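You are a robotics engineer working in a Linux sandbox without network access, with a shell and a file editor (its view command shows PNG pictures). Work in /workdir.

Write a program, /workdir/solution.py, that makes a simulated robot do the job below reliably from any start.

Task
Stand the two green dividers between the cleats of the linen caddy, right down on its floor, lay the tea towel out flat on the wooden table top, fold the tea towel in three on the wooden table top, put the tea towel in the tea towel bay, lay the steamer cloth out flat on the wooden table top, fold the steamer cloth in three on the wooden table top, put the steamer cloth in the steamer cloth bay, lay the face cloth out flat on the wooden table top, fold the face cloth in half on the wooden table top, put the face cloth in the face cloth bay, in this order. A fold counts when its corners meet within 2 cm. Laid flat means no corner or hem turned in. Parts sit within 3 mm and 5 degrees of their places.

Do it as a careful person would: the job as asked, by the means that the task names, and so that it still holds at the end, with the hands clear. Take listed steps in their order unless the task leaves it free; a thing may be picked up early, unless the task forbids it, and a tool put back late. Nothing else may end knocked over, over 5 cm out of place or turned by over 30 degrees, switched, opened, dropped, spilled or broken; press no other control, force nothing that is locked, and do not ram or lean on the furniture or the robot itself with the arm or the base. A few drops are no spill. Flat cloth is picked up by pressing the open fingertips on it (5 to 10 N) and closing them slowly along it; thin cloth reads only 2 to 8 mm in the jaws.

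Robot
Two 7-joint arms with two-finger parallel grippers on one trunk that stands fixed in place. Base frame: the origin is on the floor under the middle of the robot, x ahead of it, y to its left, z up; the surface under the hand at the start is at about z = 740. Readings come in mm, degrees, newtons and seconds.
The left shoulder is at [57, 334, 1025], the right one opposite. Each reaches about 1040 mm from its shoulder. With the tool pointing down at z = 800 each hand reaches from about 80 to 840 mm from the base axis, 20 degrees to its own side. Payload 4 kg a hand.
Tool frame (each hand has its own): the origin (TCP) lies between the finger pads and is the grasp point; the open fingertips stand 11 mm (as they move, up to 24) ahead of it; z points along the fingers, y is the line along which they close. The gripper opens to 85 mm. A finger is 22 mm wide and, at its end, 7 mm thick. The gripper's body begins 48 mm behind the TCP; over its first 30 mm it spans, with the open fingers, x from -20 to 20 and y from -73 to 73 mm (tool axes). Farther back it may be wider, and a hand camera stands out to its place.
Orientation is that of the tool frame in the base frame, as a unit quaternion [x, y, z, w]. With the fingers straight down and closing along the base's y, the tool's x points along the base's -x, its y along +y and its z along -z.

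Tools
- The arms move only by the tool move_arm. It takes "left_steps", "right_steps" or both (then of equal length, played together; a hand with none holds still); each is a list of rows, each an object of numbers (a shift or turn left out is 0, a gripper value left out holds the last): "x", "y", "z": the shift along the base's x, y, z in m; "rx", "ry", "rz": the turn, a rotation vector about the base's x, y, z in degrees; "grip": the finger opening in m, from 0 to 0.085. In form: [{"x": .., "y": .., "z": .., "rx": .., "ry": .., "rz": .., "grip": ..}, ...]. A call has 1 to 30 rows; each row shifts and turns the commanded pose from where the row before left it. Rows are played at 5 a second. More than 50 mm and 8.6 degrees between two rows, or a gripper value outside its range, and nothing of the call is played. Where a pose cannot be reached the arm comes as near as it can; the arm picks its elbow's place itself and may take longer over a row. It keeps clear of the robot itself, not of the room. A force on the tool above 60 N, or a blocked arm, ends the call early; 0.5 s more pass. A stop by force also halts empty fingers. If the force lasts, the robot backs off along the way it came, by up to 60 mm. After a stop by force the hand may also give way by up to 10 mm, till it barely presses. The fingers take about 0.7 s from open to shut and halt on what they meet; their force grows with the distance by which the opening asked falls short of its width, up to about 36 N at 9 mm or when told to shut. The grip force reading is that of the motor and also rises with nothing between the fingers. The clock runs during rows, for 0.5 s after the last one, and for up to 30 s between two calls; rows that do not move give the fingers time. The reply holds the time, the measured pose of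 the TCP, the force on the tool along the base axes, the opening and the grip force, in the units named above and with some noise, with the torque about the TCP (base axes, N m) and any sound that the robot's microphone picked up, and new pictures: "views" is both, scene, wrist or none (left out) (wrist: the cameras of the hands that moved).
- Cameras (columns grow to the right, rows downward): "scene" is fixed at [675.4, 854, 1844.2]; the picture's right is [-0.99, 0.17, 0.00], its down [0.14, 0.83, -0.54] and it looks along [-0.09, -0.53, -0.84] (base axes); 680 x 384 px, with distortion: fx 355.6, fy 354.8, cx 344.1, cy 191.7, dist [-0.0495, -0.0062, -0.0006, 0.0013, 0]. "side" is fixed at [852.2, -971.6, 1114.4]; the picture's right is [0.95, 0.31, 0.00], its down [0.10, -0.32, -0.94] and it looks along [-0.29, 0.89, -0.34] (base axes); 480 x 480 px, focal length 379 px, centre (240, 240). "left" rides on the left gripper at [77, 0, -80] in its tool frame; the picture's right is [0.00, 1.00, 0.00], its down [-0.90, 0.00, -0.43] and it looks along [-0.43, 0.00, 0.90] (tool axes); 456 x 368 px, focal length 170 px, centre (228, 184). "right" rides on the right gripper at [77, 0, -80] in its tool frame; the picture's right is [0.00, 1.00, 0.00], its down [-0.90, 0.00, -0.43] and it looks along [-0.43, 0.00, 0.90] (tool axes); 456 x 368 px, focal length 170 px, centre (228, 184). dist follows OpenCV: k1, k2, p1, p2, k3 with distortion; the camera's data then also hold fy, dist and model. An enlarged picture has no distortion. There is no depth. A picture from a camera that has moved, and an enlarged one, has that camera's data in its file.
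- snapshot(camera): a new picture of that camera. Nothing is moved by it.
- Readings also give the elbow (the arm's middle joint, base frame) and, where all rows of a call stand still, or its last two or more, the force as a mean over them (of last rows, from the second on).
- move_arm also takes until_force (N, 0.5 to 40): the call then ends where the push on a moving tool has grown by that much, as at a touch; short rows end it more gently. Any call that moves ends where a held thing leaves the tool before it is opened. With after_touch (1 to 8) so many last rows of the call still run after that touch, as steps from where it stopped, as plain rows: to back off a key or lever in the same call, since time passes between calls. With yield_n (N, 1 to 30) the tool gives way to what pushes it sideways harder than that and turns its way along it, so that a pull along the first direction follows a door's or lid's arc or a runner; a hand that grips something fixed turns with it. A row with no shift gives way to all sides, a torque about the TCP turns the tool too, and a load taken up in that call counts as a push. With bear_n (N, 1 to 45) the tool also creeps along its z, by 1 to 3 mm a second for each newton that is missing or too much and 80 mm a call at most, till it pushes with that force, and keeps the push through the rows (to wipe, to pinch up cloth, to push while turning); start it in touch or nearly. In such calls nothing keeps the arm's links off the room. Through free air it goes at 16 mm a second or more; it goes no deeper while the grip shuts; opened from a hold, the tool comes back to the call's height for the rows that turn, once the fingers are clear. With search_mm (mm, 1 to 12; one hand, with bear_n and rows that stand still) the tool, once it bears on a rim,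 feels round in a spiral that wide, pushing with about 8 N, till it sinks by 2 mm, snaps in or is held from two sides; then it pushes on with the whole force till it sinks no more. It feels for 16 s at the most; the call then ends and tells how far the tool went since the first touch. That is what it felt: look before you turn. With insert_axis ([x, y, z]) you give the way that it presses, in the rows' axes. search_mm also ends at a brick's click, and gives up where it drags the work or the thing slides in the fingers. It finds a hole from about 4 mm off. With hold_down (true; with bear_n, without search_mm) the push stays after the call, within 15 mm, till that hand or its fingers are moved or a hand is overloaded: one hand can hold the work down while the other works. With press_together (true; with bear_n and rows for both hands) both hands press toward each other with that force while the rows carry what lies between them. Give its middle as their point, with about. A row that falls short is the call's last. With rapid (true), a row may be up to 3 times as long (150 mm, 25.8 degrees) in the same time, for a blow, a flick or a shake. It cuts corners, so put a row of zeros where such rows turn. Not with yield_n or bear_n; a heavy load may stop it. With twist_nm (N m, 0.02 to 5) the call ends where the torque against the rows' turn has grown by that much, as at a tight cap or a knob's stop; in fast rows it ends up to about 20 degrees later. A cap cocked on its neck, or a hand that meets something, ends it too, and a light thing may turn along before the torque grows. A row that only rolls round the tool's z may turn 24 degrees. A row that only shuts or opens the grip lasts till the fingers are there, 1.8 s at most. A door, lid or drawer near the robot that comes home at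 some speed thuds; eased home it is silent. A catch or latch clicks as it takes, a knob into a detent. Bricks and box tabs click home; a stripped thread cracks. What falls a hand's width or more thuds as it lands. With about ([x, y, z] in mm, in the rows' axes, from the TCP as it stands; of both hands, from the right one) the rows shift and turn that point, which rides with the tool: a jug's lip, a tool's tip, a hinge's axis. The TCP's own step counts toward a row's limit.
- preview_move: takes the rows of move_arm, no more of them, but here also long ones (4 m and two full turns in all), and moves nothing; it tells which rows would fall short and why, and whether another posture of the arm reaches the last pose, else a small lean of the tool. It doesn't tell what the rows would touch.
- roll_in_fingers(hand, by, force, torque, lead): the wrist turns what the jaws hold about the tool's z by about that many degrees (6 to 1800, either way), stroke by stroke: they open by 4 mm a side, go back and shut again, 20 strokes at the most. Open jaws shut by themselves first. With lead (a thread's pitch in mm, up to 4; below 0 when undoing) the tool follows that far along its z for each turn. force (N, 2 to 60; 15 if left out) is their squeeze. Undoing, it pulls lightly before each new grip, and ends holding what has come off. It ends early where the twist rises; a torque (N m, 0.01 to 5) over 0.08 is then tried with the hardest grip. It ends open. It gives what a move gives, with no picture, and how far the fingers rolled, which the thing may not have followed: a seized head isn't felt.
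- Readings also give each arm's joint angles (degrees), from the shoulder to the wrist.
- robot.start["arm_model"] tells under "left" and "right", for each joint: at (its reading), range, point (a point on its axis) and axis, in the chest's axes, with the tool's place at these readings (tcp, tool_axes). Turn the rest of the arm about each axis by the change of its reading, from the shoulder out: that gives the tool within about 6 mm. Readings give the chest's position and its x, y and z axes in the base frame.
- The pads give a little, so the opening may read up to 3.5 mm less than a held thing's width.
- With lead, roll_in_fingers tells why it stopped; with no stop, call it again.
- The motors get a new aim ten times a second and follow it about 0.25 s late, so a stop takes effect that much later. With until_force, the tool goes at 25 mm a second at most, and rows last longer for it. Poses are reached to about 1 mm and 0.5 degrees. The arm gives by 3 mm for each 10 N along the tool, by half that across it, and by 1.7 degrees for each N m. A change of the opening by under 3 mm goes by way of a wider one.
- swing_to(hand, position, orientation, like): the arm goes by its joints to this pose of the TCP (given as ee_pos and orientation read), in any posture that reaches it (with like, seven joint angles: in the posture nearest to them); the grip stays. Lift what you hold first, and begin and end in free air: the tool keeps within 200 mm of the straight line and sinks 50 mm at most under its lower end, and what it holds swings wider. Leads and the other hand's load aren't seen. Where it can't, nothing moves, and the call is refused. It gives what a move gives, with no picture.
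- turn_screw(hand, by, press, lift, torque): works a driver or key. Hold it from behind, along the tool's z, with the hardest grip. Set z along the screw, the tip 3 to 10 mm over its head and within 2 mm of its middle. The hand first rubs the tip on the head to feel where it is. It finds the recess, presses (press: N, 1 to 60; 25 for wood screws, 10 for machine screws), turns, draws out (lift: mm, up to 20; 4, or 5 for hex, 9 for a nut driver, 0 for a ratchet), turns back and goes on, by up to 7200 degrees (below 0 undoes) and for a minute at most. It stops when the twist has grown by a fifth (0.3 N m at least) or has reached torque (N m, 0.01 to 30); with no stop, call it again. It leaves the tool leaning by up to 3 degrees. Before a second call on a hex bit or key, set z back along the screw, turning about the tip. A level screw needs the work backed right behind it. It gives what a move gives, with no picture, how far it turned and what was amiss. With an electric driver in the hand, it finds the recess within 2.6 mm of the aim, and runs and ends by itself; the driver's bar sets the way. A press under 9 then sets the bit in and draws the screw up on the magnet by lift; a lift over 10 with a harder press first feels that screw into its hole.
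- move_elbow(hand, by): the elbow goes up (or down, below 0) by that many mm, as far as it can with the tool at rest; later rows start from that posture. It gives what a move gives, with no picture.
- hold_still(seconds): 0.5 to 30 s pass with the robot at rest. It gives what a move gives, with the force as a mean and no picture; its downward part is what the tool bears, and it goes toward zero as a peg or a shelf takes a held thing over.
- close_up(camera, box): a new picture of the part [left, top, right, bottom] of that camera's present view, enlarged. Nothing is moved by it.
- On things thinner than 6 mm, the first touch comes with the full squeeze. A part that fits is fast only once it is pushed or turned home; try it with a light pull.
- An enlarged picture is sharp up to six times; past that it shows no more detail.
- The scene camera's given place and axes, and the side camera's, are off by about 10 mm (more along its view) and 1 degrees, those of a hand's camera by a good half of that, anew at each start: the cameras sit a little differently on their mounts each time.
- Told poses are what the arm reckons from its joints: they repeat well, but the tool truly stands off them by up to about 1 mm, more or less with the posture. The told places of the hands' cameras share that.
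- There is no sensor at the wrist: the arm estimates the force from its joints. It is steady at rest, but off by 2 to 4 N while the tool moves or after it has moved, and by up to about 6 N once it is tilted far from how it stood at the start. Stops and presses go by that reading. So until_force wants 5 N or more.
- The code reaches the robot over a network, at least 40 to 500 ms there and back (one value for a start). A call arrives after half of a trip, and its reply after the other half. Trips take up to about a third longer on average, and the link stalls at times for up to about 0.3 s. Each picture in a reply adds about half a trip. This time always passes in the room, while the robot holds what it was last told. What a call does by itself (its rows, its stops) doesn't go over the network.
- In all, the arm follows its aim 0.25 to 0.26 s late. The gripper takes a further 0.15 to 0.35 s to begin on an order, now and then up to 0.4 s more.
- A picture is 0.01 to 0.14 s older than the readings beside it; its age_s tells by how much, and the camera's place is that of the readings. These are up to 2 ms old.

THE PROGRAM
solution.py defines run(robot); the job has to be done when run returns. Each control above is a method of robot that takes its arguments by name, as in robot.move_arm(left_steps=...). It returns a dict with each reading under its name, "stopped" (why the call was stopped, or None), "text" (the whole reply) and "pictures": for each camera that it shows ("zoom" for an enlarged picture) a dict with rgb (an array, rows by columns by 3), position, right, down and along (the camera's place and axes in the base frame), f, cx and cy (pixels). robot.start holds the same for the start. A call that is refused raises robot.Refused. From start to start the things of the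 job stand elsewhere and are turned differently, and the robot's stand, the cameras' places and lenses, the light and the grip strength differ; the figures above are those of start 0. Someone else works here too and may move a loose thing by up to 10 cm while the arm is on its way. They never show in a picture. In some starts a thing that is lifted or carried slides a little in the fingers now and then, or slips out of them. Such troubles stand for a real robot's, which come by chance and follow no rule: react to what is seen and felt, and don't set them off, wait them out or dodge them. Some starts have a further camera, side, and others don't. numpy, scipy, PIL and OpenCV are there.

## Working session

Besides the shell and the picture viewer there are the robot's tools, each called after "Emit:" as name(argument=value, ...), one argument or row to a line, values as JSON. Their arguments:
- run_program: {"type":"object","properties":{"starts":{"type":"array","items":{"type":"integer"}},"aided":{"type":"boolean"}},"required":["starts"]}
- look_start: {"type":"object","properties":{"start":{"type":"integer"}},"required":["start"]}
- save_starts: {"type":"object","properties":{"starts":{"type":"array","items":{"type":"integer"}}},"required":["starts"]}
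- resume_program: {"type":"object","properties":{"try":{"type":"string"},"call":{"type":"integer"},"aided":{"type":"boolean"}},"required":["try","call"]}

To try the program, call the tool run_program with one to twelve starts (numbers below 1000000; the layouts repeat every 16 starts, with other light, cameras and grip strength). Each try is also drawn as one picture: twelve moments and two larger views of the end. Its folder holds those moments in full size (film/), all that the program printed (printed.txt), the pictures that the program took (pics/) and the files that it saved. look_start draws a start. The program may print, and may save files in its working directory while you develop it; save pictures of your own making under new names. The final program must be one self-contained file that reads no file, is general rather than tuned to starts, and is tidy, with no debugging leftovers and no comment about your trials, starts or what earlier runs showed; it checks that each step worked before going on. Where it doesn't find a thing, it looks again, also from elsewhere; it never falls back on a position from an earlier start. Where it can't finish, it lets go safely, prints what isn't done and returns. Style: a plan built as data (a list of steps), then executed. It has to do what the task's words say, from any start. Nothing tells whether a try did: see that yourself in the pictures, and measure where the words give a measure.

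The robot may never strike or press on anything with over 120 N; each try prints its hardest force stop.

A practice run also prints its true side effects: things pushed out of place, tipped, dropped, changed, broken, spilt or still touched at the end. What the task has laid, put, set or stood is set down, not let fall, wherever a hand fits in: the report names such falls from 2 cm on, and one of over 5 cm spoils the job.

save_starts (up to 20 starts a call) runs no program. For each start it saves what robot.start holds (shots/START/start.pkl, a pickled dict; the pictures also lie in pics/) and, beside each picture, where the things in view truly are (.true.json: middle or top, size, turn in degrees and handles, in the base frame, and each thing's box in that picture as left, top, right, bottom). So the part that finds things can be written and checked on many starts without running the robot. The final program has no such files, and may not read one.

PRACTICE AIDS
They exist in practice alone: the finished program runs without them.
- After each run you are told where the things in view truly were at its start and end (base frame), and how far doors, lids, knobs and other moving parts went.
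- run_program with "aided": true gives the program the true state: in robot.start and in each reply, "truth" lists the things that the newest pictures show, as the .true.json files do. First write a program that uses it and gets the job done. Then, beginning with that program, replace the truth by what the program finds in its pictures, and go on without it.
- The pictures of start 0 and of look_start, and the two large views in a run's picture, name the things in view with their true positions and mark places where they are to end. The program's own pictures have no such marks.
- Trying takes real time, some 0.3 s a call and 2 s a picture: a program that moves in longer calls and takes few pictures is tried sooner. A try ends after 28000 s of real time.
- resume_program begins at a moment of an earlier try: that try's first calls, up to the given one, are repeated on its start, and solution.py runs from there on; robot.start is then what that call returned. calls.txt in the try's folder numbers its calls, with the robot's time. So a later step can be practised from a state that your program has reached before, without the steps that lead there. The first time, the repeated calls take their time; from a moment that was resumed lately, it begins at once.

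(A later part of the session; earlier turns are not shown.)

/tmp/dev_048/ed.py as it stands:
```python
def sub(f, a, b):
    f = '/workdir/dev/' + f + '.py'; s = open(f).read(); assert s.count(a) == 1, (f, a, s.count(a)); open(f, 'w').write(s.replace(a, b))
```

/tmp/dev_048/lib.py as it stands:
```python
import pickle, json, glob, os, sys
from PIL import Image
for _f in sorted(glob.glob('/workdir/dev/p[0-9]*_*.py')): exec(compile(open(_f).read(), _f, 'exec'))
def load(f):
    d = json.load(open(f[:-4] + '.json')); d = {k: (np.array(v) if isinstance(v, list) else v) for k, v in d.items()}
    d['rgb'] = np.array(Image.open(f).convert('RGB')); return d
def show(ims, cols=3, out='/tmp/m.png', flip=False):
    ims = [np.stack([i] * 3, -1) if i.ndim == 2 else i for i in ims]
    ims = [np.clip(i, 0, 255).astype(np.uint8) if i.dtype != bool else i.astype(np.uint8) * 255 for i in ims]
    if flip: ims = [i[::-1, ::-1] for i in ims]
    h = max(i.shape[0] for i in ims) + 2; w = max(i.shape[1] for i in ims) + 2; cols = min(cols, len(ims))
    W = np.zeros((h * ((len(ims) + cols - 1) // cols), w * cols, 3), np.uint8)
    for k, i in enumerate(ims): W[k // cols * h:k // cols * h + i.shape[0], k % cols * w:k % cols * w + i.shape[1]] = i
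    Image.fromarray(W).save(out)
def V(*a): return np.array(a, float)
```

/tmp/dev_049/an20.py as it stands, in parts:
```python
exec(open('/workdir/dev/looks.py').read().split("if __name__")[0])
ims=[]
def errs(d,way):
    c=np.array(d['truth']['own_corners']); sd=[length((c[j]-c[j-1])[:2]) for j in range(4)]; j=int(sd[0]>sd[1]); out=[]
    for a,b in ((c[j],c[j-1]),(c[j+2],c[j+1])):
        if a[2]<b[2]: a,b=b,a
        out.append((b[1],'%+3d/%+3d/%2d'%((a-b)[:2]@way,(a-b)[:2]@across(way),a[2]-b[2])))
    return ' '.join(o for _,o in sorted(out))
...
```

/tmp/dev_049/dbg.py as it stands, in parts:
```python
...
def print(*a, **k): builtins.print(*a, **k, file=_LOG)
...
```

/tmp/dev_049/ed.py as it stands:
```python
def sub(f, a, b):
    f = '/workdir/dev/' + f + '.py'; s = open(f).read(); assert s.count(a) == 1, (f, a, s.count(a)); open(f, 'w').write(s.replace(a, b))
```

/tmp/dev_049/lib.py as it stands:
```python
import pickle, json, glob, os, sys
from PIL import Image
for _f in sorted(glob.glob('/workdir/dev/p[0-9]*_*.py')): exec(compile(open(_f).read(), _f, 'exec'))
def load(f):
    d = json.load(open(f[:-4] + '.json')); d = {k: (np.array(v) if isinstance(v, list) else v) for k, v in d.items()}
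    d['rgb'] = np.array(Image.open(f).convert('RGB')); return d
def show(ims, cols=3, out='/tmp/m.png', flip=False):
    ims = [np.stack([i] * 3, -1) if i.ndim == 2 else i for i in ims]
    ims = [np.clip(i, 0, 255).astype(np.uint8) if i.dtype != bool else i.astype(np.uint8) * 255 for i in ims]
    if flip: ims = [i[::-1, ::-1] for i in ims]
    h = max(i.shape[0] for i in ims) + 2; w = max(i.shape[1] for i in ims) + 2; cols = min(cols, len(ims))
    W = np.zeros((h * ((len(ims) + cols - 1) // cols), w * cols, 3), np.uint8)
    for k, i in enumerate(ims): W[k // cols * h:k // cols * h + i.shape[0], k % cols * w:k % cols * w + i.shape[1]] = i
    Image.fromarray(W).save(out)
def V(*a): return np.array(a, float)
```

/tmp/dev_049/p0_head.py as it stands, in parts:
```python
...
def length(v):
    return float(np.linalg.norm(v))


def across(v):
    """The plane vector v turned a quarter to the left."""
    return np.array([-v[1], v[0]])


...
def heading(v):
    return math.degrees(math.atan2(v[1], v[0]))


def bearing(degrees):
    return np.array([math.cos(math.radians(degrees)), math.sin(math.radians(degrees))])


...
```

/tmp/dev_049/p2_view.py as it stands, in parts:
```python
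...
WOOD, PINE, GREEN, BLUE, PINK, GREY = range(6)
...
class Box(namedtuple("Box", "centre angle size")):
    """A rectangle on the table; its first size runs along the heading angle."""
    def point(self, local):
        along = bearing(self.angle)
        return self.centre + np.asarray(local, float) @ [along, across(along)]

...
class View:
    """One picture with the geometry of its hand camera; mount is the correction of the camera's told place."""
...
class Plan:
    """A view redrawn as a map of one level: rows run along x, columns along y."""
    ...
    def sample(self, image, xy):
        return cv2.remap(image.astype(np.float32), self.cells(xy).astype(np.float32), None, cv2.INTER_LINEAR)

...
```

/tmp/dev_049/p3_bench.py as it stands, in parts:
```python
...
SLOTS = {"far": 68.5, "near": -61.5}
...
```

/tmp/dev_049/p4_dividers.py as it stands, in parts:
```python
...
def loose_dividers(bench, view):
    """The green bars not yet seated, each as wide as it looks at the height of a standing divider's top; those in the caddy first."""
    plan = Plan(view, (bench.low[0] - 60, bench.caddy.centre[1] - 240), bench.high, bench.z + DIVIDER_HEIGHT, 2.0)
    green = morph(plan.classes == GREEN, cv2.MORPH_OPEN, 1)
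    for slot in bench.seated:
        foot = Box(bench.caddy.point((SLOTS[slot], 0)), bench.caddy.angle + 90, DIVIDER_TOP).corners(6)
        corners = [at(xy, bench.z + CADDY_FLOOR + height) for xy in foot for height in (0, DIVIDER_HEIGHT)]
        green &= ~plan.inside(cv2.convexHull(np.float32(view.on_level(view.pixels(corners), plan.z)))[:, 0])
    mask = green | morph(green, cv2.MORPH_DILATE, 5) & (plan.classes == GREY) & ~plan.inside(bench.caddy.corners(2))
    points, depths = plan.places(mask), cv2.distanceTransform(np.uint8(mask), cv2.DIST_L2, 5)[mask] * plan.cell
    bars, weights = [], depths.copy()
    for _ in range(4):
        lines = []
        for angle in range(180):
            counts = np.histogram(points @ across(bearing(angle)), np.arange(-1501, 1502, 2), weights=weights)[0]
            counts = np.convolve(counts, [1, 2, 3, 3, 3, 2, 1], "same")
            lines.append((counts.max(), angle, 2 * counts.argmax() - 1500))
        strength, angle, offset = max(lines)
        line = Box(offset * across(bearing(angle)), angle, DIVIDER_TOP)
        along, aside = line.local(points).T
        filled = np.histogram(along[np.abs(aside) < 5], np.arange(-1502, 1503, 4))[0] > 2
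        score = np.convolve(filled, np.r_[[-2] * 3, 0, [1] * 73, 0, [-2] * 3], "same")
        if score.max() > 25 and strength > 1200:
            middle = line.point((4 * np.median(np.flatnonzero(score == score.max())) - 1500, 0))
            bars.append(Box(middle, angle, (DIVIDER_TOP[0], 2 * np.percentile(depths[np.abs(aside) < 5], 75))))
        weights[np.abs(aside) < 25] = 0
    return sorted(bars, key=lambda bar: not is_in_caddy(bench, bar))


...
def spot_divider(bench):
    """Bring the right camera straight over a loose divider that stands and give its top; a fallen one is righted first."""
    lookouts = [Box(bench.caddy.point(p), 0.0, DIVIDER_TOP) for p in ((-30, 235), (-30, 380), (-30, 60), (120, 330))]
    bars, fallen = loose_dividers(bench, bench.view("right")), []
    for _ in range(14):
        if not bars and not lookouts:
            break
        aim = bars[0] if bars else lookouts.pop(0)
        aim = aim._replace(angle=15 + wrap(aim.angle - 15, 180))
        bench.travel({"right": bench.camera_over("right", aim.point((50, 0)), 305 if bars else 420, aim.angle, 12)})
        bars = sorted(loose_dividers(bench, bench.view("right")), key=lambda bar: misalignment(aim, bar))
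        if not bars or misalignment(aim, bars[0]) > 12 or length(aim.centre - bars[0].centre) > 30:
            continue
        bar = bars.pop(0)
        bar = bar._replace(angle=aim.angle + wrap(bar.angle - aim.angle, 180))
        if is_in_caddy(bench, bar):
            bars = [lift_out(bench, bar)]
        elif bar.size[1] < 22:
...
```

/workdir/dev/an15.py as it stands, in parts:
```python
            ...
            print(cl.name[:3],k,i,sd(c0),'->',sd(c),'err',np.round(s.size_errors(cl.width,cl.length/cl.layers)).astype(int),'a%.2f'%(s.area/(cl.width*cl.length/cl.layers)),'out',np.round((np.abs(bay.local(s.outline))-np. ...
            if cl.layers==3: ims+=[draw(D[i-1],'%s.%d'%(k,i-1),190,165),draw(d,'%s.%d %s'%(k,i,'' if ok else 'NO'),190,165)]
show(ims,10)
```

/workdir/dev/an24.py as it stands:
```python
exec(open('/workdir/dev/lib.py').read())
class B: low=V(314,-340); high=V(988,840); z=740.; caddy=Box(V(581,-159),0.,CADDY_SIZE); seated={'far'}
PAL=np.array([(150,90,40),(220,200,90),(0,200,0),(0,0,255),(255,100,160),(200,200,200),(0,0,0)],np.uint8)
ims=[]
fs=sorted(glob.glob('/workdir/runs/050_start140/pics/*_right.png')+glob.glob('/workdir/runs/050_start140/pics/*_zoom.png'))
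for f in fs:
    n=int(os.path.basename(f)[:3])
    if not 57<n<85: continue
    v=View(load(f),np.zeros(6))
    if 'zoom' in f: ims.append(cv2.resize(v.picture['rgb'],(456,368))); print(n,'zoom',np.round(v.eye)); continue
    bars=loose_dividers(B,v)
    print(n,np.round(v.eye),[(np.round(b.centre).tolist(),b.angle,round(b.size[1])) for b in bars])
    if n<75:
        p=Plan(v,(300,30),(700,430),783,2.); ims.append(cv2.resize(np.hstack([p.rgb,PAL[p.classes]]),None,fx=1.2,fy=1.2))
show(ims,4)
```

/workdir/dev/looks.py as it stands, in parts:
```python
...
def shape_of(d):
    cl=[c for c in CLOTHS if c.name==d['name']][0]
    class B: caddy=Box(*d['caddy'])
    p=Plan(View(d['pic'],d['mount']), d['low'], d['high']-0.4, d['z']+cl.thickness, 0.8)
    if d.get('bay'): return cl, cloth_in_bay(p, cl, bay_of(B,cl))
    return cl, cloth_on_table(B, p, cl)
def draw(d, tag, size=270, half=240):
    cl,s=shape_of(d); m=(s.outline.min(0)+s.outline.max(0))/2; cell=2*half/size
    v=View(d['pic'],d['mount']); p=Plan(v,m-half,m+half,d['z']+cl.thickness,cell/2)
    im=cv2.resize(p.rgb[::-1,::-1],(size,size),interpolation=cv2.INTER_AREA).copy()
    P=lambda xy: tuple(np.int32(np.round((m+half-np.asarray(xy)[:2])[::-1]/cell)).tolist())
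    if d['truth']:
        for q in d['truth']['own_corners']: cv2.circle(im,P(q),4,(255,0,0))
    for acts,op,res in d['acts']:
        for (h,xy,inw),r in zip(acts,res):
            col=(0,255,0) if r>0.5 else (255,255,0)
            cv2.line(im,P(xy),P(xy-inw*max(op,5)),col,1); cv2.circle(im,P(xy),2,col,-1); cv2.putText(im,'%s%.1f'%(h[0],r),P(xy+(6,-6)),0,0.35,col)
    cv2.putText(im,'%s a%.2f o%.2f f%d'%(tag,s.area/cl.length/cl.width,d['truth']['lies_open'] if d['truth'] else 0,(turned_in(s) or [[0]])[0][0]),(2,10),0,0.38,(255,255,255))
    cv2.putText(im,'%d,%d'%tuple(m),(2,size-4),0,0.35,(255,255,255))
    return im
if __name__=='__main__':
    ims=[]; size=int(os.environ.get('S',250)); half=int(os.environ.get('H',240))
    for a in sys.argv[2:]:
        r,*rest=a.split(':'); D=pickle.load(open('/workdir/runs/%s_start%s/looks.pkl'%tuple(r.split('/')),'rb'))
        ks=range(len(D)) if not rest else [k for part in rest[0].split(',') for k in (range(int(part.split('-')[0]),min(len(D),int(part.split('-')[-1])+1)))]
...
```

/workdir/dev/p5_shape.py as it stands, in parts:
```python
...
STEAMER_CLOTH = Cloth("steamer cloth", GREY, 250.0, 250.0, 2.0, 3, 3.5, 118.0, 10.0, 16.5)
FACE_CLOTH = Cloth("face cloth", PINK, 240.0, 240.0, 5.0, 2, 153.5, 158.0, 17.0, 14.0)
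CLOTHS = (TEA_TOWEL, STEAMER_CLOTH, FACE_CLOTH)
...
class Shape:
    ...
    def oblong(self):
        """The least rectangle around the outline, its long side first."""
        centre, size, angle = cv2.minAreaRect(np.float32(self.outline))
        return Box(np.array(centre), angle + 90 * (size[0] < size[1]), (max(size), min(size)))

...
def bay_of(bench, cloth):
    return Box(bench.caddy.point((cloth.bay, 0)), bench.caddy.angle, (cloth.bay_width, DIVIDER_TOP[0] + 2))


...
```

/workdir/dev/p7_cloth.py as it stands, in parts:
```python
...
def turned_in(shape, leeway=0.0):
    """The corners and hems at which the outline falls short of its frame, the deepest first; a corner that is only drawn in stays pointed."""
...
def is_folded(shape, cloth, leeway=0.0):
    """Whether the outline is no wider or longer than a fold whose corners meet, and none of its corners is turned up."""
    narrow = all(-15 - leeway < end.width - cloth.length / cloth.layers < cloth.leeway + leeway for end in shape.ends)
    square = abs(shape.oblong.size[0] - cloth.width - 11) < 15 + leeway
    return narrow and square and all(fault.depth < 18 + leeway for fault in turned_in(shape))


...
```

View /tmp/m.png

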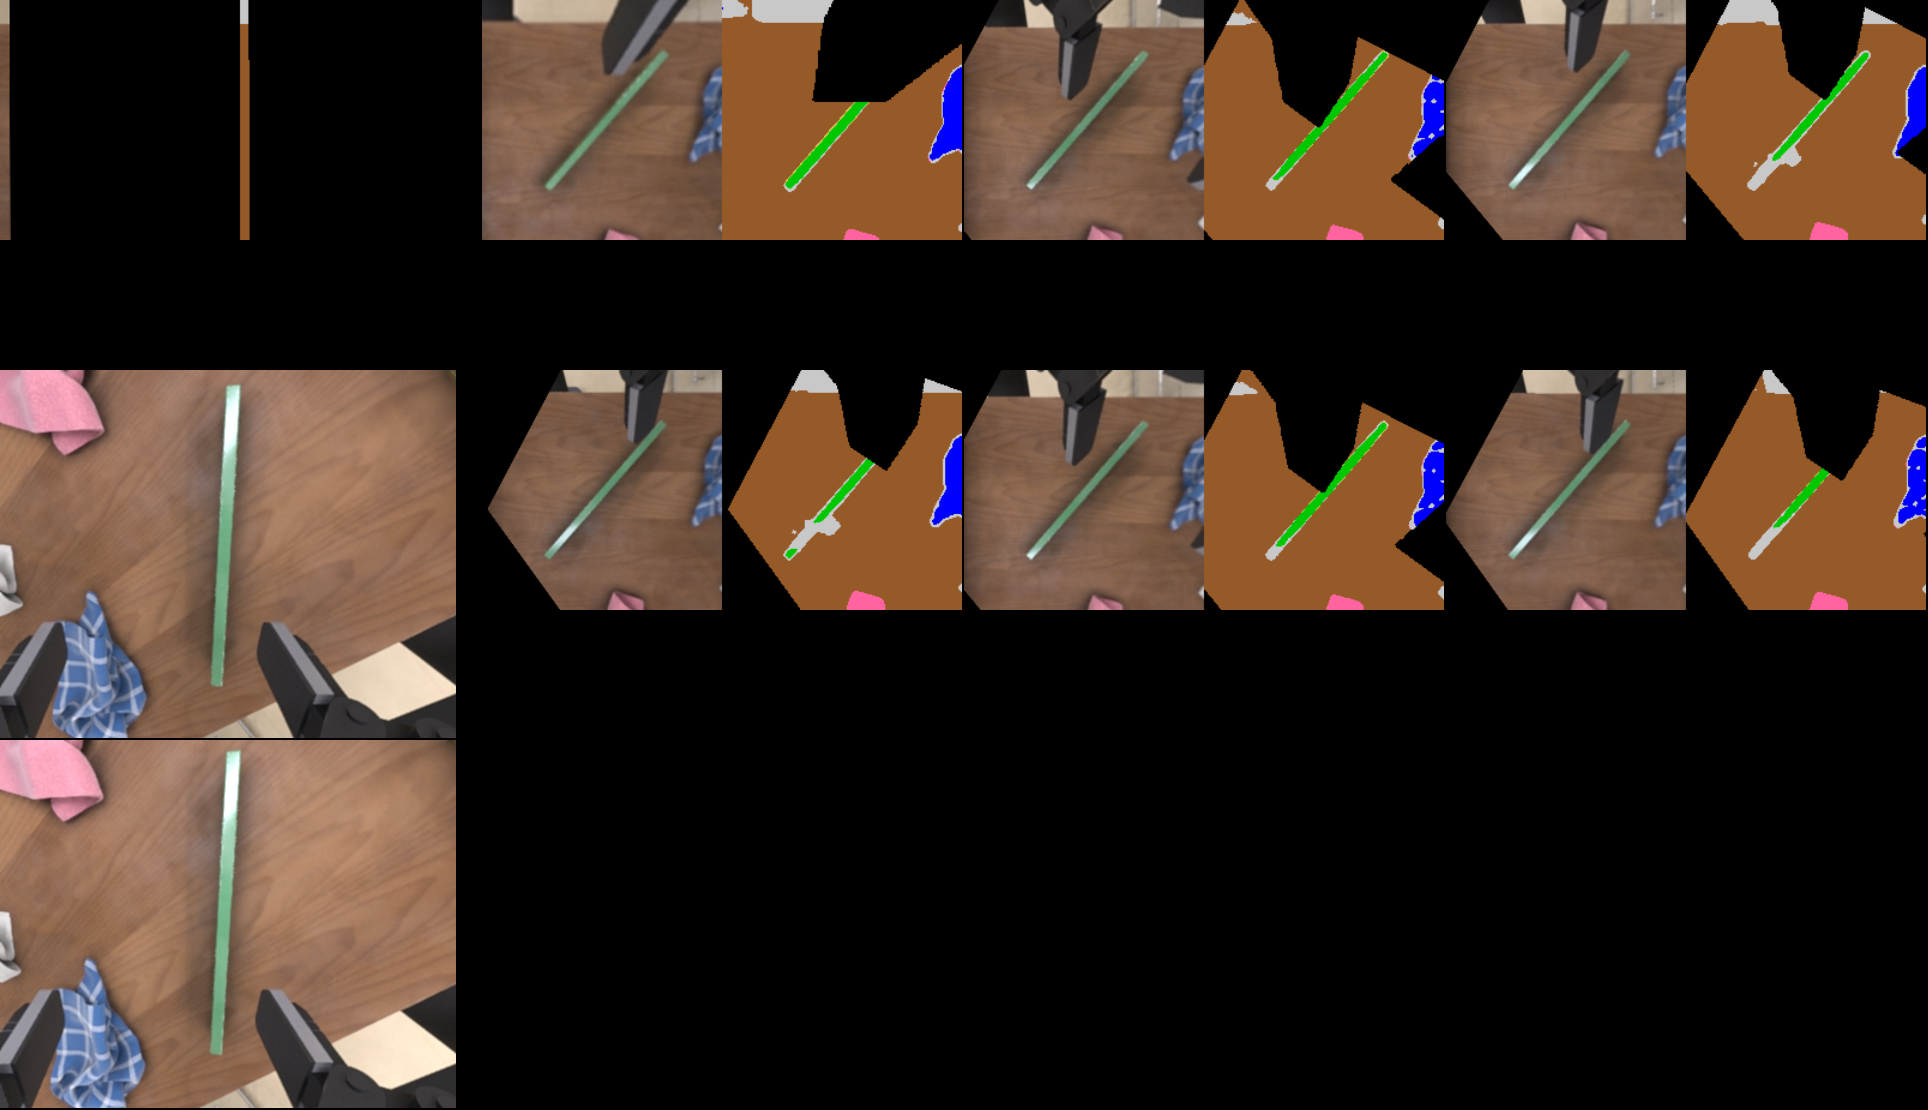

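```bash
cd /workdir; cp dev/p4_dividers.py /tmp/p4_old.py; python3 - <<'EOF'
exec(open('/workdir/dev/ed.py').read())
sub('p4_dividers','''        filled = np.histogram(along[np.abs(aside) < 5], np.arange(-1502, 1503, 4))[0] > 2
        score = np.convolve(filled, np.r_[[-2] * 3, 0, [1] * 73, 0, [-2] * 3], "same")
        if score.max() > 25 and strength > 1200:
            middle = line.point((4 * np.median(np.flatnonzero(score == score.max())) - 1500, 0))
''','''        filled = np.histogram(along[np.abs(aside) < 5], np.arange(-1502, 1503, 4))[0] > 2
        unclear = plan.sample(np.isin(plan.classes, (GREY, -1)), line.point([[(run, 0) for run in range(-1500, 1501, 4)]]))[0] > 0.5
        stencil = np.r_[[-2] * 3, 0, [1] * 73, 0, [-2] * 3]
        shown, likely = (np.convolve(cells, stencil, "same") for cells in (filled, np.maximum(filled, 0.5 * unclear)))
        if shown.max() > 25 and strength > 1200:
            likely[shown < shown.max() - 8] = 0
            middle = line.point((4 * np.median(np.flatnonzero(likely == likely.max())) - 1500, 0))
''')
sub('p4_dividers','''    for _ in range(14):
        if not bars and not lookouts:''','''    for attempt in range(14):
        if not bars and not lookouts:''')
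sub('p4_dividers','305 if bars else 420','305 + 35 * (attempt // 5) if bars else 420')
EOF
python3 dev/an24.py; cat > dev/an25.py <<'EOF'
exec(open('/workdir/dev/lib.py').read())
new=loose_dividers; exec(open('/tmp/p4_old.py').read()); old=loose_dividers
n=0; E=[]
for f in sorted(glob.glob('/workdir/runs/050_start*/looks.pkl')+glob.glob('/workdir/runs/049_start*/looks.pkl')):
    d=pickle.load(open(f,'rb'))[0]; r=os.path.dirname(f)
    class B: low,high=d['table']; z=740.; caddy=Box(*d['caddy']); seated=set(SLOTS)
    T=None
    for g in sorted(glob.glob(r+'/pics/*_right.png'))[:16]:
        v=View(load(g),np.zeros(6))
        if not 1000<v.eye[2]<1200: continue
        a,b=old(B,v),new(B,v); n+=1
        if len(a)!=len(b): print('COUNT',g)
        for x,y in zip(a,b):
            if length(x.centre-y.centre)>5: print(r[-12:],os.path.basename(g),np.round(v.eye),np.round(x.centre),np.round(y.centre),x.angle)
print(n)
EOF
python3 dev/an25.py
```

```text
58 [ 580. -121. 1078.] []
61 [ 601.   76. 1158.] [([504.0, 232.0], 139, 14)]
64 [ 577.  169. 1044.] [([500.0, 233.0], 139, 14)]
66 [ 536.  205. 1043.] [([501.0, 235.0], 139, 14)]
67 zoom [ 536.  205. 1043.]
69 [ 519.  220. 1044.] [([503.0, 231.0], 139, 14)]
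72 [ 570.  175. 1043.] [([500.0, 233.0], 139, 14)]
74 [ 533.  208. 1043.] [([492.0, 240.0], 139, 14)]
76 [ 558.  186. 1044.] [([501.0, 235.0], 139, 14)]
78 [ 527.  212. 1044.] [([502.0, 231.0], 140, 14)]
81 [ 577.  169. 1044.] [([500.0, 233.0], 139, 14)]
83 [ 536.  206. 1043.] [([501.0, 235.0], 139, 14)]
84 zoom [ 536.  206. 1043.]
049_start128 000_right.png [ 456. -107. 1071.] [531.   2.] [573.   4.] 3
049_start128 009_right.png [ 606. -204. 1069.] [570.  -6.] [580.  -6.] 0
049_start128 013_right.png [ 498. -263. 1038.] [555. -66.] [543. -65.] 179
049_start128 016_right.png [ 658. -324. 1048.] [630. -80.] [543. -90.] 7
049_start129 009_right.png [ 550.  -46. 1068.] [554. 114.] [546. 113.] 7
049_start129 009_right.png [ 550.  -46. 1068.] [365. 217.] [308. 229.] 168
049_start129 013_right.png [ 440. -104. 1039.] [432. 218.] [416. 219.] 177
049_start129 023_right.png [ 531.  -69. 1080.] [484.  91.] [564.  96.] 3
049_start129 024_right.png [ 531.  -69. 1080.] [484.  91.] [564.  96.] 3
049_start129 026_right.png [ 540.  107. 1043.] [502. 236.] [423. 248.] 172
049_start129 063_right.png [ 550.  128. 1158.] [491. 244.] [423. 254.] 172
049_start129 066_right.png [ 544.  231. 1043.] [441. 256.] [427. 258.] 173
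049_start130 009_right.png [ 505. -104. 1069.] [375. 106.] [441. 139.] 27
049_start130 013_right.png [ 395. -165. 1039.] [398. 121.] [434. 144.] 32
049_start130 013_right.png [ 395. -165. 1039.] [437.  29.] [399.  27.] 3
049_start130 016_right.png [ 556. -226. 1047.] [500.  14.] [409.  -0.] 9
049_start131 009_right.png [ 607. -204. 1068.] [568.   7.] [535.  22.] 155
049_start131 013_right.png [ 495. -263. 1039.] [533.   9.] [526.  13.] 149
049_start131 013_right.png [ 495. -263. 1039.] [535. -59.] [509. -59.] 1
049_start131 023_right.png [ 586. -227. 1078.] [452. -64.] [378. -64.] 0
049_start131 024_right.png [ 586. -227. 1078.] [452. -64.] [378. -64.] 0
049_start131 026_right.png [ 516.  -65. 1042.] [536.  28.] [479.  61.] 150
049_start131 029_right.png [ 563.  -39. 1044.] [565.  15.] [481.  64.] 150
049_start131 047_right.png [ 581.  -80. 1043.] [545.  25.] [480.  63.] 150
049_start131 050_right.png [ 585.  -70. 1042.] [547.  24.] [480.  63.] 150
049_start131 052_right.png [ 588.    5. 1043.] [553. -65.] [523. -66.] 2
049_start131 054_right.png [ 520.   45. 1043.] [525. -61.] [537. -61.] 1
049_start132 009_right.png [ 601. -205. 1069.] [539. -31.] [516. -82.] 69
049_start132 009_right.png [ 601. -205. 1069.] [504. -82.] [567.  44.] 0
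049_start132 013_right.png [ 491. -264. 1038.] [531. -14.] [508. -88.] 67
049_start132 013_right.png [ 491. -264. 1038.] [544. -88.] [550.  32.] 0
049_start132 062_right.png [ 599.  152. 1043.] [573.  79.] [582.  99.] 65
049_start133 000_right.png [ 456. -107. 1067.] [512.  44.] [538.  41.] 175
049_start133 013_right.png [ 452. -217. 1039.] [523. -39.] [507. -39.] 179
049_start133 017_right.png [ 613. -276. 1049.] [560. -45.] [622. -40.] 5
049_start133 050_right.png [ 533. -174. 1080.] [ 614. -195.] [611. -61.] 91
049_start133 057_right.png [ 531. -173. 1079.] [ 614. -195.] [611. -61.] 91
049_start133 058_right.png [ 531. -173. 1079.] [ 614. -197.] [611. -61.] 91
049_start133 061_right.png [ 549.   27. 1159.] [ 612. -206.] [ 612. -214.] 90
049_start134 000_right.png [ 456. -107. 1076.] [542.   3.] [639.  54.] 28
049_start134 009_right.png [ 603. -201. 1069.] [530. -19.] [648.  29.] 22
049_start134 013_right.png [ 492. -262. 1039.] [627.  35.] [633.  37.] 28
049_start134 017_right.png [ 653. -321. 1048.] [642. -75.] [723. -62.] 9
049_start135 000_right.png [ 298.  -37. 1116.] [428.  98.] [497. 109.] 9
049_start135 013_right.png [ 494. -266. 1039.] [500.  58.] [486.  57.] 3
049_start136 009_right.png [ 612. -191. 1070.] [544.  35.] [598.  27.] 172
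049_start136 016_right.png [ 661. -310. 1050.] [643. -78.] [713. -85.] 174
049_start136 023_right.png [ 590. -215. 1080.] [629. -63.] [576. -53.] 169
049_start136 024_right.png [ 590. -215. 1080.] [631. -63.] [578. -51.] 168
049_start136 026_right.png [ 689.  -73. 1043.] [583. -28.] [597. -32.] 163
049_start137 013_right.png [ 500. -157. 1039.] [597. 160.] [562. 169.] 166
049_start137 016_right.png [ 659. -216. 1049.] [616.  16.] [667.  26.] 11
049_start137 026_right.png [ 622.   30. 1043.] [616. 140.] [564. 154.] 164
049_start137 029_right.png [ 626.   45. 1044.] [615. 142.] [565. 156.] 164
049_start137 060_right.png [ 600.   77. 1157.] [ 661. -148.] [ 661. -154.] 91
049_start137 060_right.png [ 600.   77. 1157.] [586. 156.] [569. 160.] 165
049_start138 009_right.png [ 507. -201. 1069.] [393. -13.] [482.  11.] 15
049_start138 013_right.png [ 395. -261. 1038.] [425. -80.] [415. -79.] 176
049_start138 016_right.png [ 556. -320. 1049.] [497. -88.] [413. -92.] 3
049_start139 013_right.png [ 393. -158. 1039.] [534. 158.] [548. 157.] 175
049_start139 013_right.png [ 393. -158. 1039.] [443.  47.] [435.  47.] 177
050_start141 010_right.png [ 550. -143. 1069.] [444.  61.] [452.  62.] 5
050_start141 014_right.png [ 441. -203. 1039.] [463.  67.] [451.  65.] 8
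050_start141 014_right.png [ 441. -203. 1039.] [500. -22.] [484. -20.] 175
050_start141 018_right.png [ 601. -262. 1049.] [555. -29.] [492. -34.] 4
050_start142 013_right.png [ 497. -255. 1039.] [552. -45.] [566. -47.] 171
050_start142 013_right.png [ 497. -255. 1039.] [522.  -7.] [512.  -7.] 179
050_start142 013_right.png [ 497. -255. 1039.] [521. -69.] [464. -61.] 172
050_start142 016_right.png [ 656. -316. 1048.] [632. -76.] [703. -65.] 9
050_start142 059_right.png [ 602.  -21. 1158.] [504.  -2.] [514.  -1.] 5
050_start143 009_right.png [ 558. -196. 1069.] [427.  50.] [409.  55.] 166
050_start143 013_right.png [ 449. -256. 1039.] [444.  53.] [434.  55.] 171
050_start143 013_right.png [ 449. -256. 1039.] [518. -76.] [500. -76.] 0
050_start143 013_right.png [ 449. -256. 1039.] [488.  75.] [438.  82.] 171
050_start143 016_right.png [ 608. -316. 1049.] [559. -85.] [499. -89.] 4
050_start143 026_right.png [ 542.  -77. 1044.] [519.  55.] [444.  67.] 171
050_start143 055_right.png [ 551.  -25. 1160.] [506.  65.] [447.  76.] 169
050_start144 000_right.png [ 365. -130. 1157.] [513.  -1.] [577.   2.] 3
050_start144 010_right.png [ 604. -200. 1069.] [576.  -6.] [584.  -6.] 0
050_start144 013_right.png [ 494. -259. 1039.] [557. -68.] [547. -68.] 179
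050_start144 017_right.png [ 654. -320. 1048.] [619. -81.] [693. -70.] 8
050_start145 000_right.png [ 300.    5. 1066.] [394. 238.] [428. 234.] 173
050_start145 009_right.png [ 554.  -51. 1069.] [557. 115.] [563. 115.] 6
050_start145 009_right.png [ 554.  -51. 1069.] [353. 220.] [292. 234.] 167
050_start145 013_right.png [ 443. -110. 1039.] [558. 113.] [552. 112.] 7
050_start145 013_right.png [ 443. -110. 1039.] [436. 212.] [420. 213.] 176
050_start145 027_right.png [ 555.  125. 1158.] [494. 238.] [427. 247.] 172
050_start145 063_right.png [ 552.  125. 1158.] [494. 240.] [427. 249.] 172
050_start145 066_right.png [ 548.  233. 1043.] [441. 251.] [427. 253.] 172
050_start145 068_right.png [ 493.  242. 1044.] [388. 259.] [423. 254.] 172
050_start146 009_right.png [ 503. -106. 1069.] [366. 106.] [435. 141.] 27
050_start146 013_right.png [ 393. -166. 1039.] [394. 124.] [432. 147.] 32
050_start146 013_right.png [ 393. -166. 1039.] [433.  31.] [399.  29.] 3
050_start147 009_right.png [ 608. -194. 1069.] [554.  19.] [502.  44.] 154
050_start147 013_right.png [ 498. -254. 1038.] [541. -44.] [519. -45.] 3
050_start147 026_right.png [ 570.  -59. 1044.] [570.  21.] [483.  74.] 149
050_start147 029_right.png [ 564.  -38. 1044.] [569.  25.] [484.  74.] 150
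050_start147 059_right.png [ 602.  -23. 1158.] [538.  43.] [482.  75.] 150
050_start147 063_right.png [ 522.   45. 1044.] [445.  96.] [480.  76.] 149
050_start148 000_right.png [ 444. -150. 1117.] [587. 140.] [583. 130.] 67
050_start148 009_right.png [ 604. -204. 1069.] [501. -75.] [513. -75.] 1
050_start148 013_right.png [ 494. -264. 1039.] [534. -12.] [514. -85.] 67
050_start148 013_right.png [ 494. -264. 1039.] [548. -84.] [553.  34.] 1
050_start148 062_right.png [ 600.  153. 1043.] [572.  79.] [584. 106.] 67
050_start149 013_right.png [ 451. -211. 1038.] [519. -35.] [503. -35.] 179
050_start149 017_right.png [ 610. -271. 1048.] [559. -45.] [497. -49.] 4
050_start150 000_right.png [ 454. -116. 1097.] [544.   9.] [631.  57.] 29
050_start150 009_right.png [ 601. -212. 1069.] [566. -10.] [653.  20.] 19
050_start150 013_right.png [ 491. -271. 1039.] [578.  -2.] [630.  24.] 27
050_start150 054_right.png [ 583. -226. 1078.] [ 668. -220.] [ 668. -254.] 90
050_start150 055_right.png [ 583. -226. 1078.] [ 668. -222.] [ 668. -252.] 90
050_start151 000_right.png [ 378.  -67. 1110.] [467. 104.] [499. 108.] 7
050_start151 013_right.png [ 487. -259. 1039.] [469.  75.] [433.  73.] 3
050_start151 029_right.png [ 603.  -24. 1159.] [561. 117.] [502. 109.] 8
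050_start151 029_right.png [ 603.  -24. 1159.] [501. -12.] [551. -16.] 175
305
```

```bash
cd /workdir; cat > dev/an26.py <<'EOF'
exec(open('/workdir/dev/looks.py').read().split("if __name__")[0])
exec(open('/workdir/dev/an20.py').read().split("ims=[]")[1].split("for run in")[0])
ims=[]
for k in sys.argv[2:]:
    D=pickle.load(open('/workdir/runs/%s_start%s/looks.pkl'%(sys.argv[1],k),'rb'))
    for i,d in enumerate(D):
        if d['bay'] and d['step']=='stow' or d['step']=='fold' and D[i-1]['step']=='fold' and D[i-1]['acts']:
            cl,s=shape_of(d); w=across(bearing(s.oblong.angle)); w=w*np.sign((np.array(d['truth']['own_corners'])[:,:2].mean(0)-s.centre)@w)
            c=bay_of(type('B',(),dict(caddy=Box(*d['caddy']))),cl).centre if d['bay'] else s.centre
            p=Plan(View(d['pic'],d['mount']),c-(100,165),c+(100,165),s.plan.z,0.9); im=np.ascontiguousarray(p.rgb[::-1,::-1])
            cv2.putText(im,'%s.%d %s'%(k,i,errs(d,w)),(2,12),0,0.42,(255,255,0)); cv2.putText(im,'%s %s f%d'%(is_folded(s,cl),[round(e.width) for e in s.ends],(turned_in(s) or [[0]])[0][0]),(2,215),0,0.42,(255,255,0)); ims.append(im)
show(ims,5)
EOF
python3 dev/an26.py 050 142 151 145 147 150 149 141 144 146
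```

```text
(no output)
```

View /tmp/m.png

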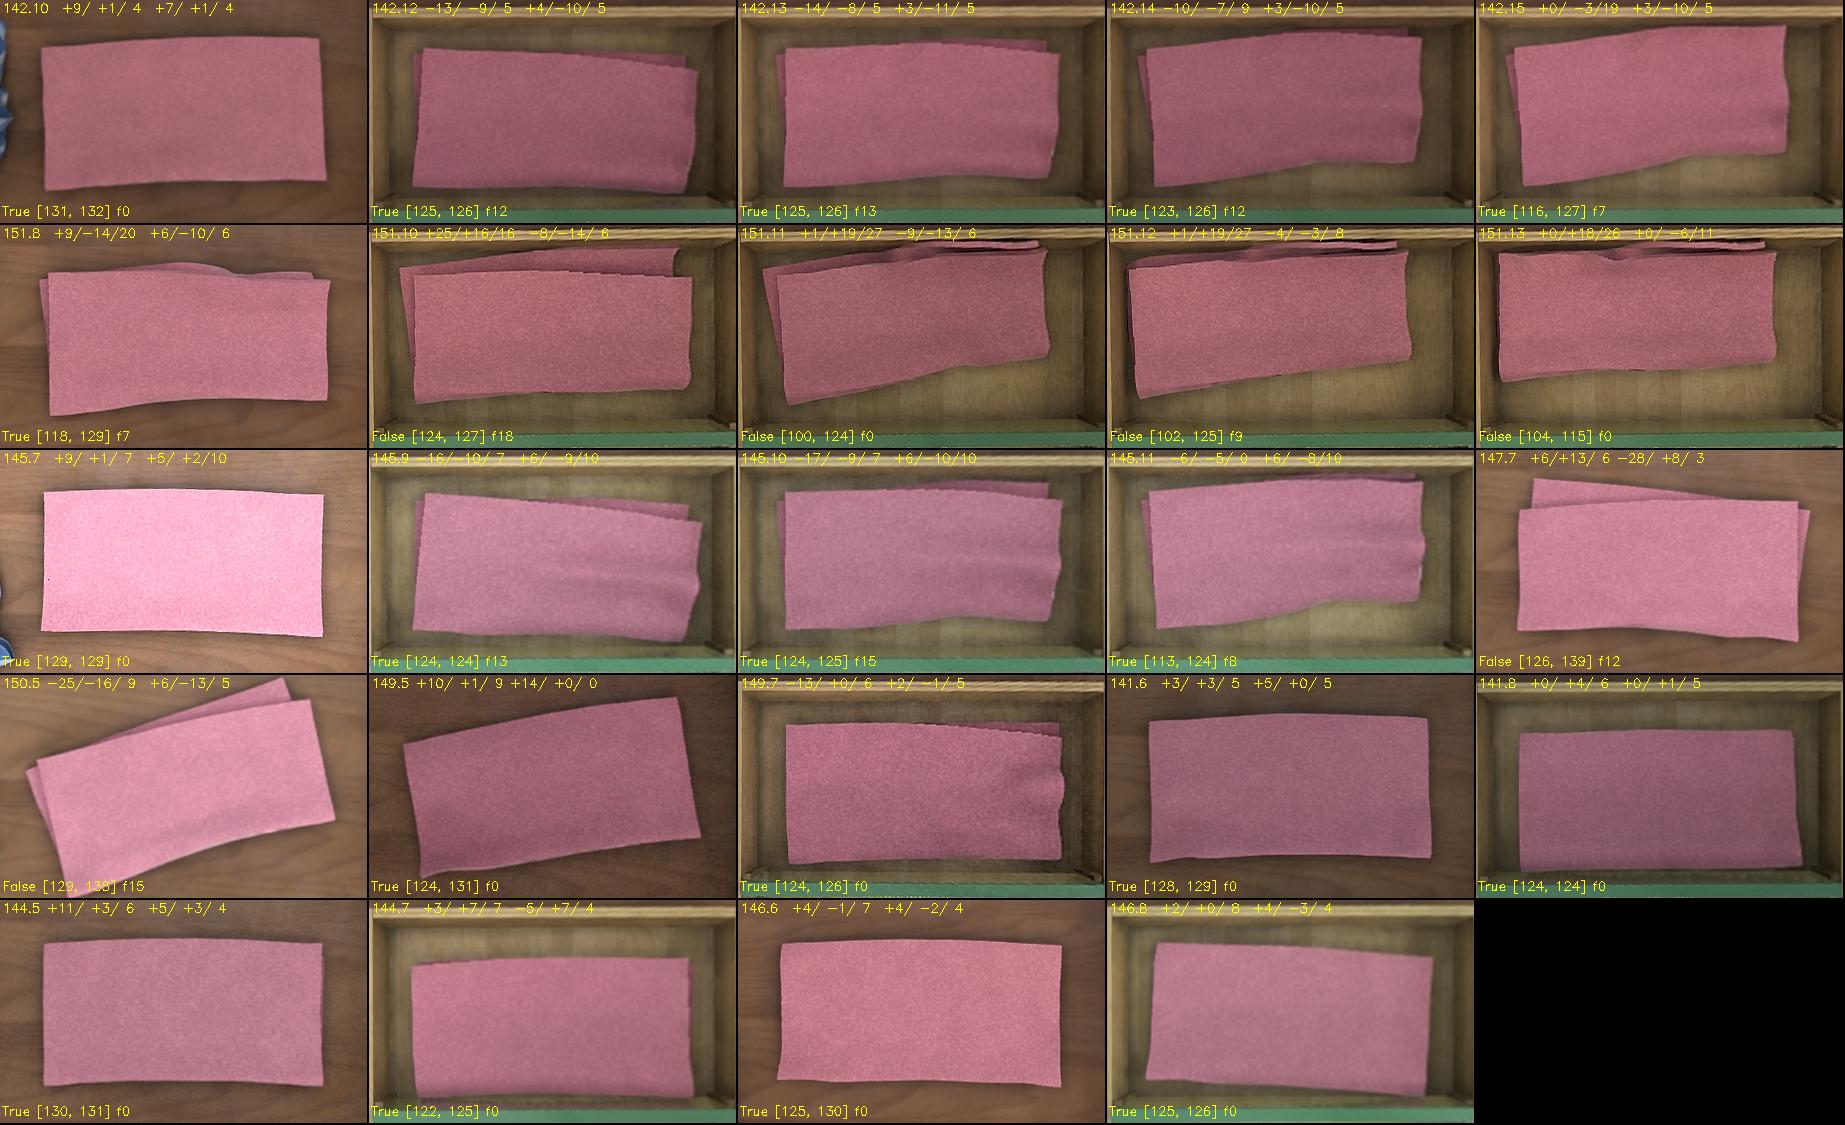

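```bash
cd /workdir; cat > dev/an27.py <<'EOF'
exec(open('/workdir/dev/looks.py').read().split("if __name__")[0])
import re
for f in sorted(glob.glob('/workdir/runs/0[45][0348950]_start*/looks.pkl')):
    D=pickle.load(open(f,'rb')); k=f.split('/')[-2].replace('_start','/'); L=open(f.replace('looks.pkl','log.txt')).read()
    for i,d in enumerate(D):
        if d['name']=='face cloth' and d.get('step')=='fold' and D[i-1]['step']=='fold' and D[i-1]['acts'] and d['truth']:
            e=D[i-1]; acts,op,res=e['acts'][0]; way=acts[0][2]
            c=np.array(d['truth']['own_corners']); c0=np.array(e['truth']['own_corners']); out=[]
            m=re.search(r'LOOK %d .*?LOOK %d '%(i-1,i),L,re.S).group(0)
            sl=re.findall(r"\('(\w+)', \[.*?\], (-?\d+), (\d+)\)",m); g=re.search(r'NOTE grip (.*)',m)
            for (h,xy,inw),r,s in zip(acts,res,sl):
                near=np.argsort(np.abs((c0[:,:2]-xy)@across(way)))[:2]; a,b=near[np.argsort(-(c0[near,:2]@way))]
                edge=np.abs((c0[near,:2].mean(0)-xy)@across(way))
                out.append('%s yaw %4s sl %2s o%4.1f edge %2d: %+3d'%(h[0],s[1],s[2],r,edge,-(c[a]-c[b])[:2]@way))
            print(k,'way %4d'%heading(way),' | '.join(sorted(out)),g and g.group(1))
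EOF
python3 dev/an27.py
```

```text
043/50 way -177 l yaw   93 sl  0 o 6.1 edge 13:  -5 | r yaw   93 sl  0 o 6.1 edge  7:  -5 [(4.0, 42), (4.0, 43)]
043/62 way -177 l yaw   92 sl  0 o 8.0 edge 13:  -9 | r yaw   92 sl  0 o 7.0 edge 12: -11 [(4.5, 26), (3.8, 36)]
043/65 way  179 l yaw   90 sl  0 o 7.2 edge 13:  -7 | r yaw   90 sl  0 o 6.8 edge 11:  -5 [(4.4, 23), (4.4, 23)]
043/67 way  178 l yaw   88 sl  0 o 4.4 edge 13:  -5 | r yaw   88 sl  0 o 6.8 edge 13:  -7 [(4.4, 22), (4.4, 22)]
043/68 way -177 l yaw   92 sl  0 o 6.5 edge 14: -10 | r yaw   92 sl  0 o 6.0 edge  9:  -2 [(4.1, 42), (4.1, 42)]
043/71 way  178 l yaw   89 sl  0 o 6.8 edge  4: -30 | r yaw   89 sl  0 o 6.8 edge 14:  -5 [(4.1, 34), (4.1, 28)]
043/71 way  175 l yaw   85 sl  0 o 6.8 edge 10:  -5 | r yaw   85 sl  0 o 6.8 edge 11:  -8 [(4.1, 33), (4.1, 33)]
043/77 way  179 l yaw   90 sl  0 o 4.4 edge 15:  -8 | r yaw   90 sl  0 o 4.0 edge  7:  -7 [(4.0, 40), (4.0, 39)]
044/80 way -176 l yaw   94 sl  0 o 6.4 edge 11: -19 | r yaw   94 sl  0 o 7.1 edge 16: -11 [(3.9, 36), (3.9, 36)]
044/83 way  179 l yaw   89 sl  0 o 5.9 edge 10:  -7 | r yaw   89 sl  0 o 8.4 edge 14:  -4 [(6.3, 16), (4.5, 29)]
044/86 way  178 l yaw   88 sl  0 o 5.6 edge 10:  -2 | r yaw   88 sl  0 o 6.1 edge 13:  -5 [(4.0, 44), (4.0, 44)]
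044/86 way -178 l yaw   92 sl  0 o 6.4 edge 11: -10 | r yaw   92 sl  0 o 6.7 edge 12: -13 [(4.0, 35), (4.0, 34)]
044/89 way -178 l yaw   92 sl  0 o 6.0 edge 16:  -3 | r yaw   92 sl  0 o 4.0 edge 10:  -7 [(4.0, 39), (4.0, 40)]
048/116 way -177 l yaw   93 sl  0 o 4.0 edge 14:  -8 | r yaw   93 sl  0 o 4.3 edge  9:  -1 [(4.0, 36), (4.0, 36)]
048/117 way -179 l yaw   91 sl  0 o 8.4 edge 11:  -5 | r yaw   91 sl  0 o 6.9 edge 15:  -9 [(4.5, 21), (4.5, 20)]
048/118 way -179 l yaw   91 sl  0 o 6.4 edge 14:  -4 | r yaw   91 sl  0 o 6.8 edge 13: +17 [(4.0, 27), (4.4, 23)]
048/124 way -179 l yaw   91 sl  0 o 6.8 edge 12:  -6 | r yaw   91 sl  0 o 8.0 edge 16: -11 [(4.4, 20), (4.4, 20)]
048/126 way  177 l yaw   87 sl  0 o 6.8 edge 12: -12 | r yaw   87 sl  0 o 6.0 edge 12: -10 [(4.4, 26), (4.0, 25)]
049/128 way -102 l yaw  -13 sl  0 o 7.0 edge  9:  -6 | r yaw  -13 sl  4 o 6.7 edge 13: -13 [(4.1, 29), (4.1, 27)]
049/129 way -179 l yaw   90 sl  0 o 7.8 edge 12: -14 | r yaw   90 sl  0 o 7.0 edge 11:  -9 [(4.4, 23), (4.4, 23)]
049/130 way -177 l yaw   92 sl  0 o 7.5 edge 12:  -9 | r yaw   92 sl  0 o 6.8 edge 11:  -9 [(4.1, 31), (4.1, 31)]
049/134 way  178 l yaw   88 sl  0 o 7.4 edge 10:  -7 | r yaw   88 sl  0 o 6.6 edge 16:  -5 [(4.3, 19), (4.3, 20)]
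049/135 way  177 l yaw   88 sl  0 o 6.6 edge 11: -10 | r yaw   88 sl  0 o 5.9 edge 11:  -4 [(3.8, 35), (3.8, 35)]
049/139 way -178 l yaw   91 sl  0 o 7.2 edge 12: -10 | r yaw   91 sl  0 o 6.7 edge 11:  -6 [(4.1, 29), (4.1, 29)]
050/141 way -178 l yaw   91 sl  0 o 6.4 edge 12:  -5 | r yaw   91 sl  0 o 4.0 edge 12:  -3 [(4.0, 43), (4.0, 43)]
050/142 way -177 l yaw   92 sl  0 o 6.3 edge  9:  -7 | r yaw   92 sl  0 o 4.0 edge 15:  -9 [(4.0, 34), (4.0, 36)]
050/144 way -179 l yaw   91 sl  0 o 7.2 edge 10:  -6 | r yaw   91 sl  0 o 6.8 edge 14: -12 [(4.0, 35), (4.4, 21)]
050/145 way  178 l yaw   89 sl  0 o 6.2 edge 12:  -5 | r yaw   89 sl  0 o 5.9 edge 14:  -9 [(3.9, 36), (3.9, 37)]
050/146 way  179 l yaw   89 sl  0 o 6.1 edge 14:  -4 | r yaw   89 sl  0 o 6.4 edge 12:  -4 [(4.3, 26), (4.1, 27)]
050/147 way  177 l yaw   88 sl  0 o 6.3 edge 11: +28 | r yaw   88 sl  0 o 6.3 edge 14:  -7 [(3.9, 40), (3.9, 40)]
050/149 way -175 l yaw   95 sl  0 o 4.1 edge 12: -14 | r yaw   95 sl  0 o 5.9 edge 12: -10 [(4.1, 34), (4.1, 34)]
050/150 way -168 l yaw  -79 sl  0 o 3.9 edge 13:  -7 | r yaw  -79 sl  0 o 3.9 edge  7: +24 [(3.9, 39), (3.9, 38)]
050/151 way -178 l yaw   91 sl  0 o 6.7 edge 13:  -6 | r yaw   91 sl  0 o 4.0 edge 12:  -9 [(4.0, 30), (4.0, 31)]
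```

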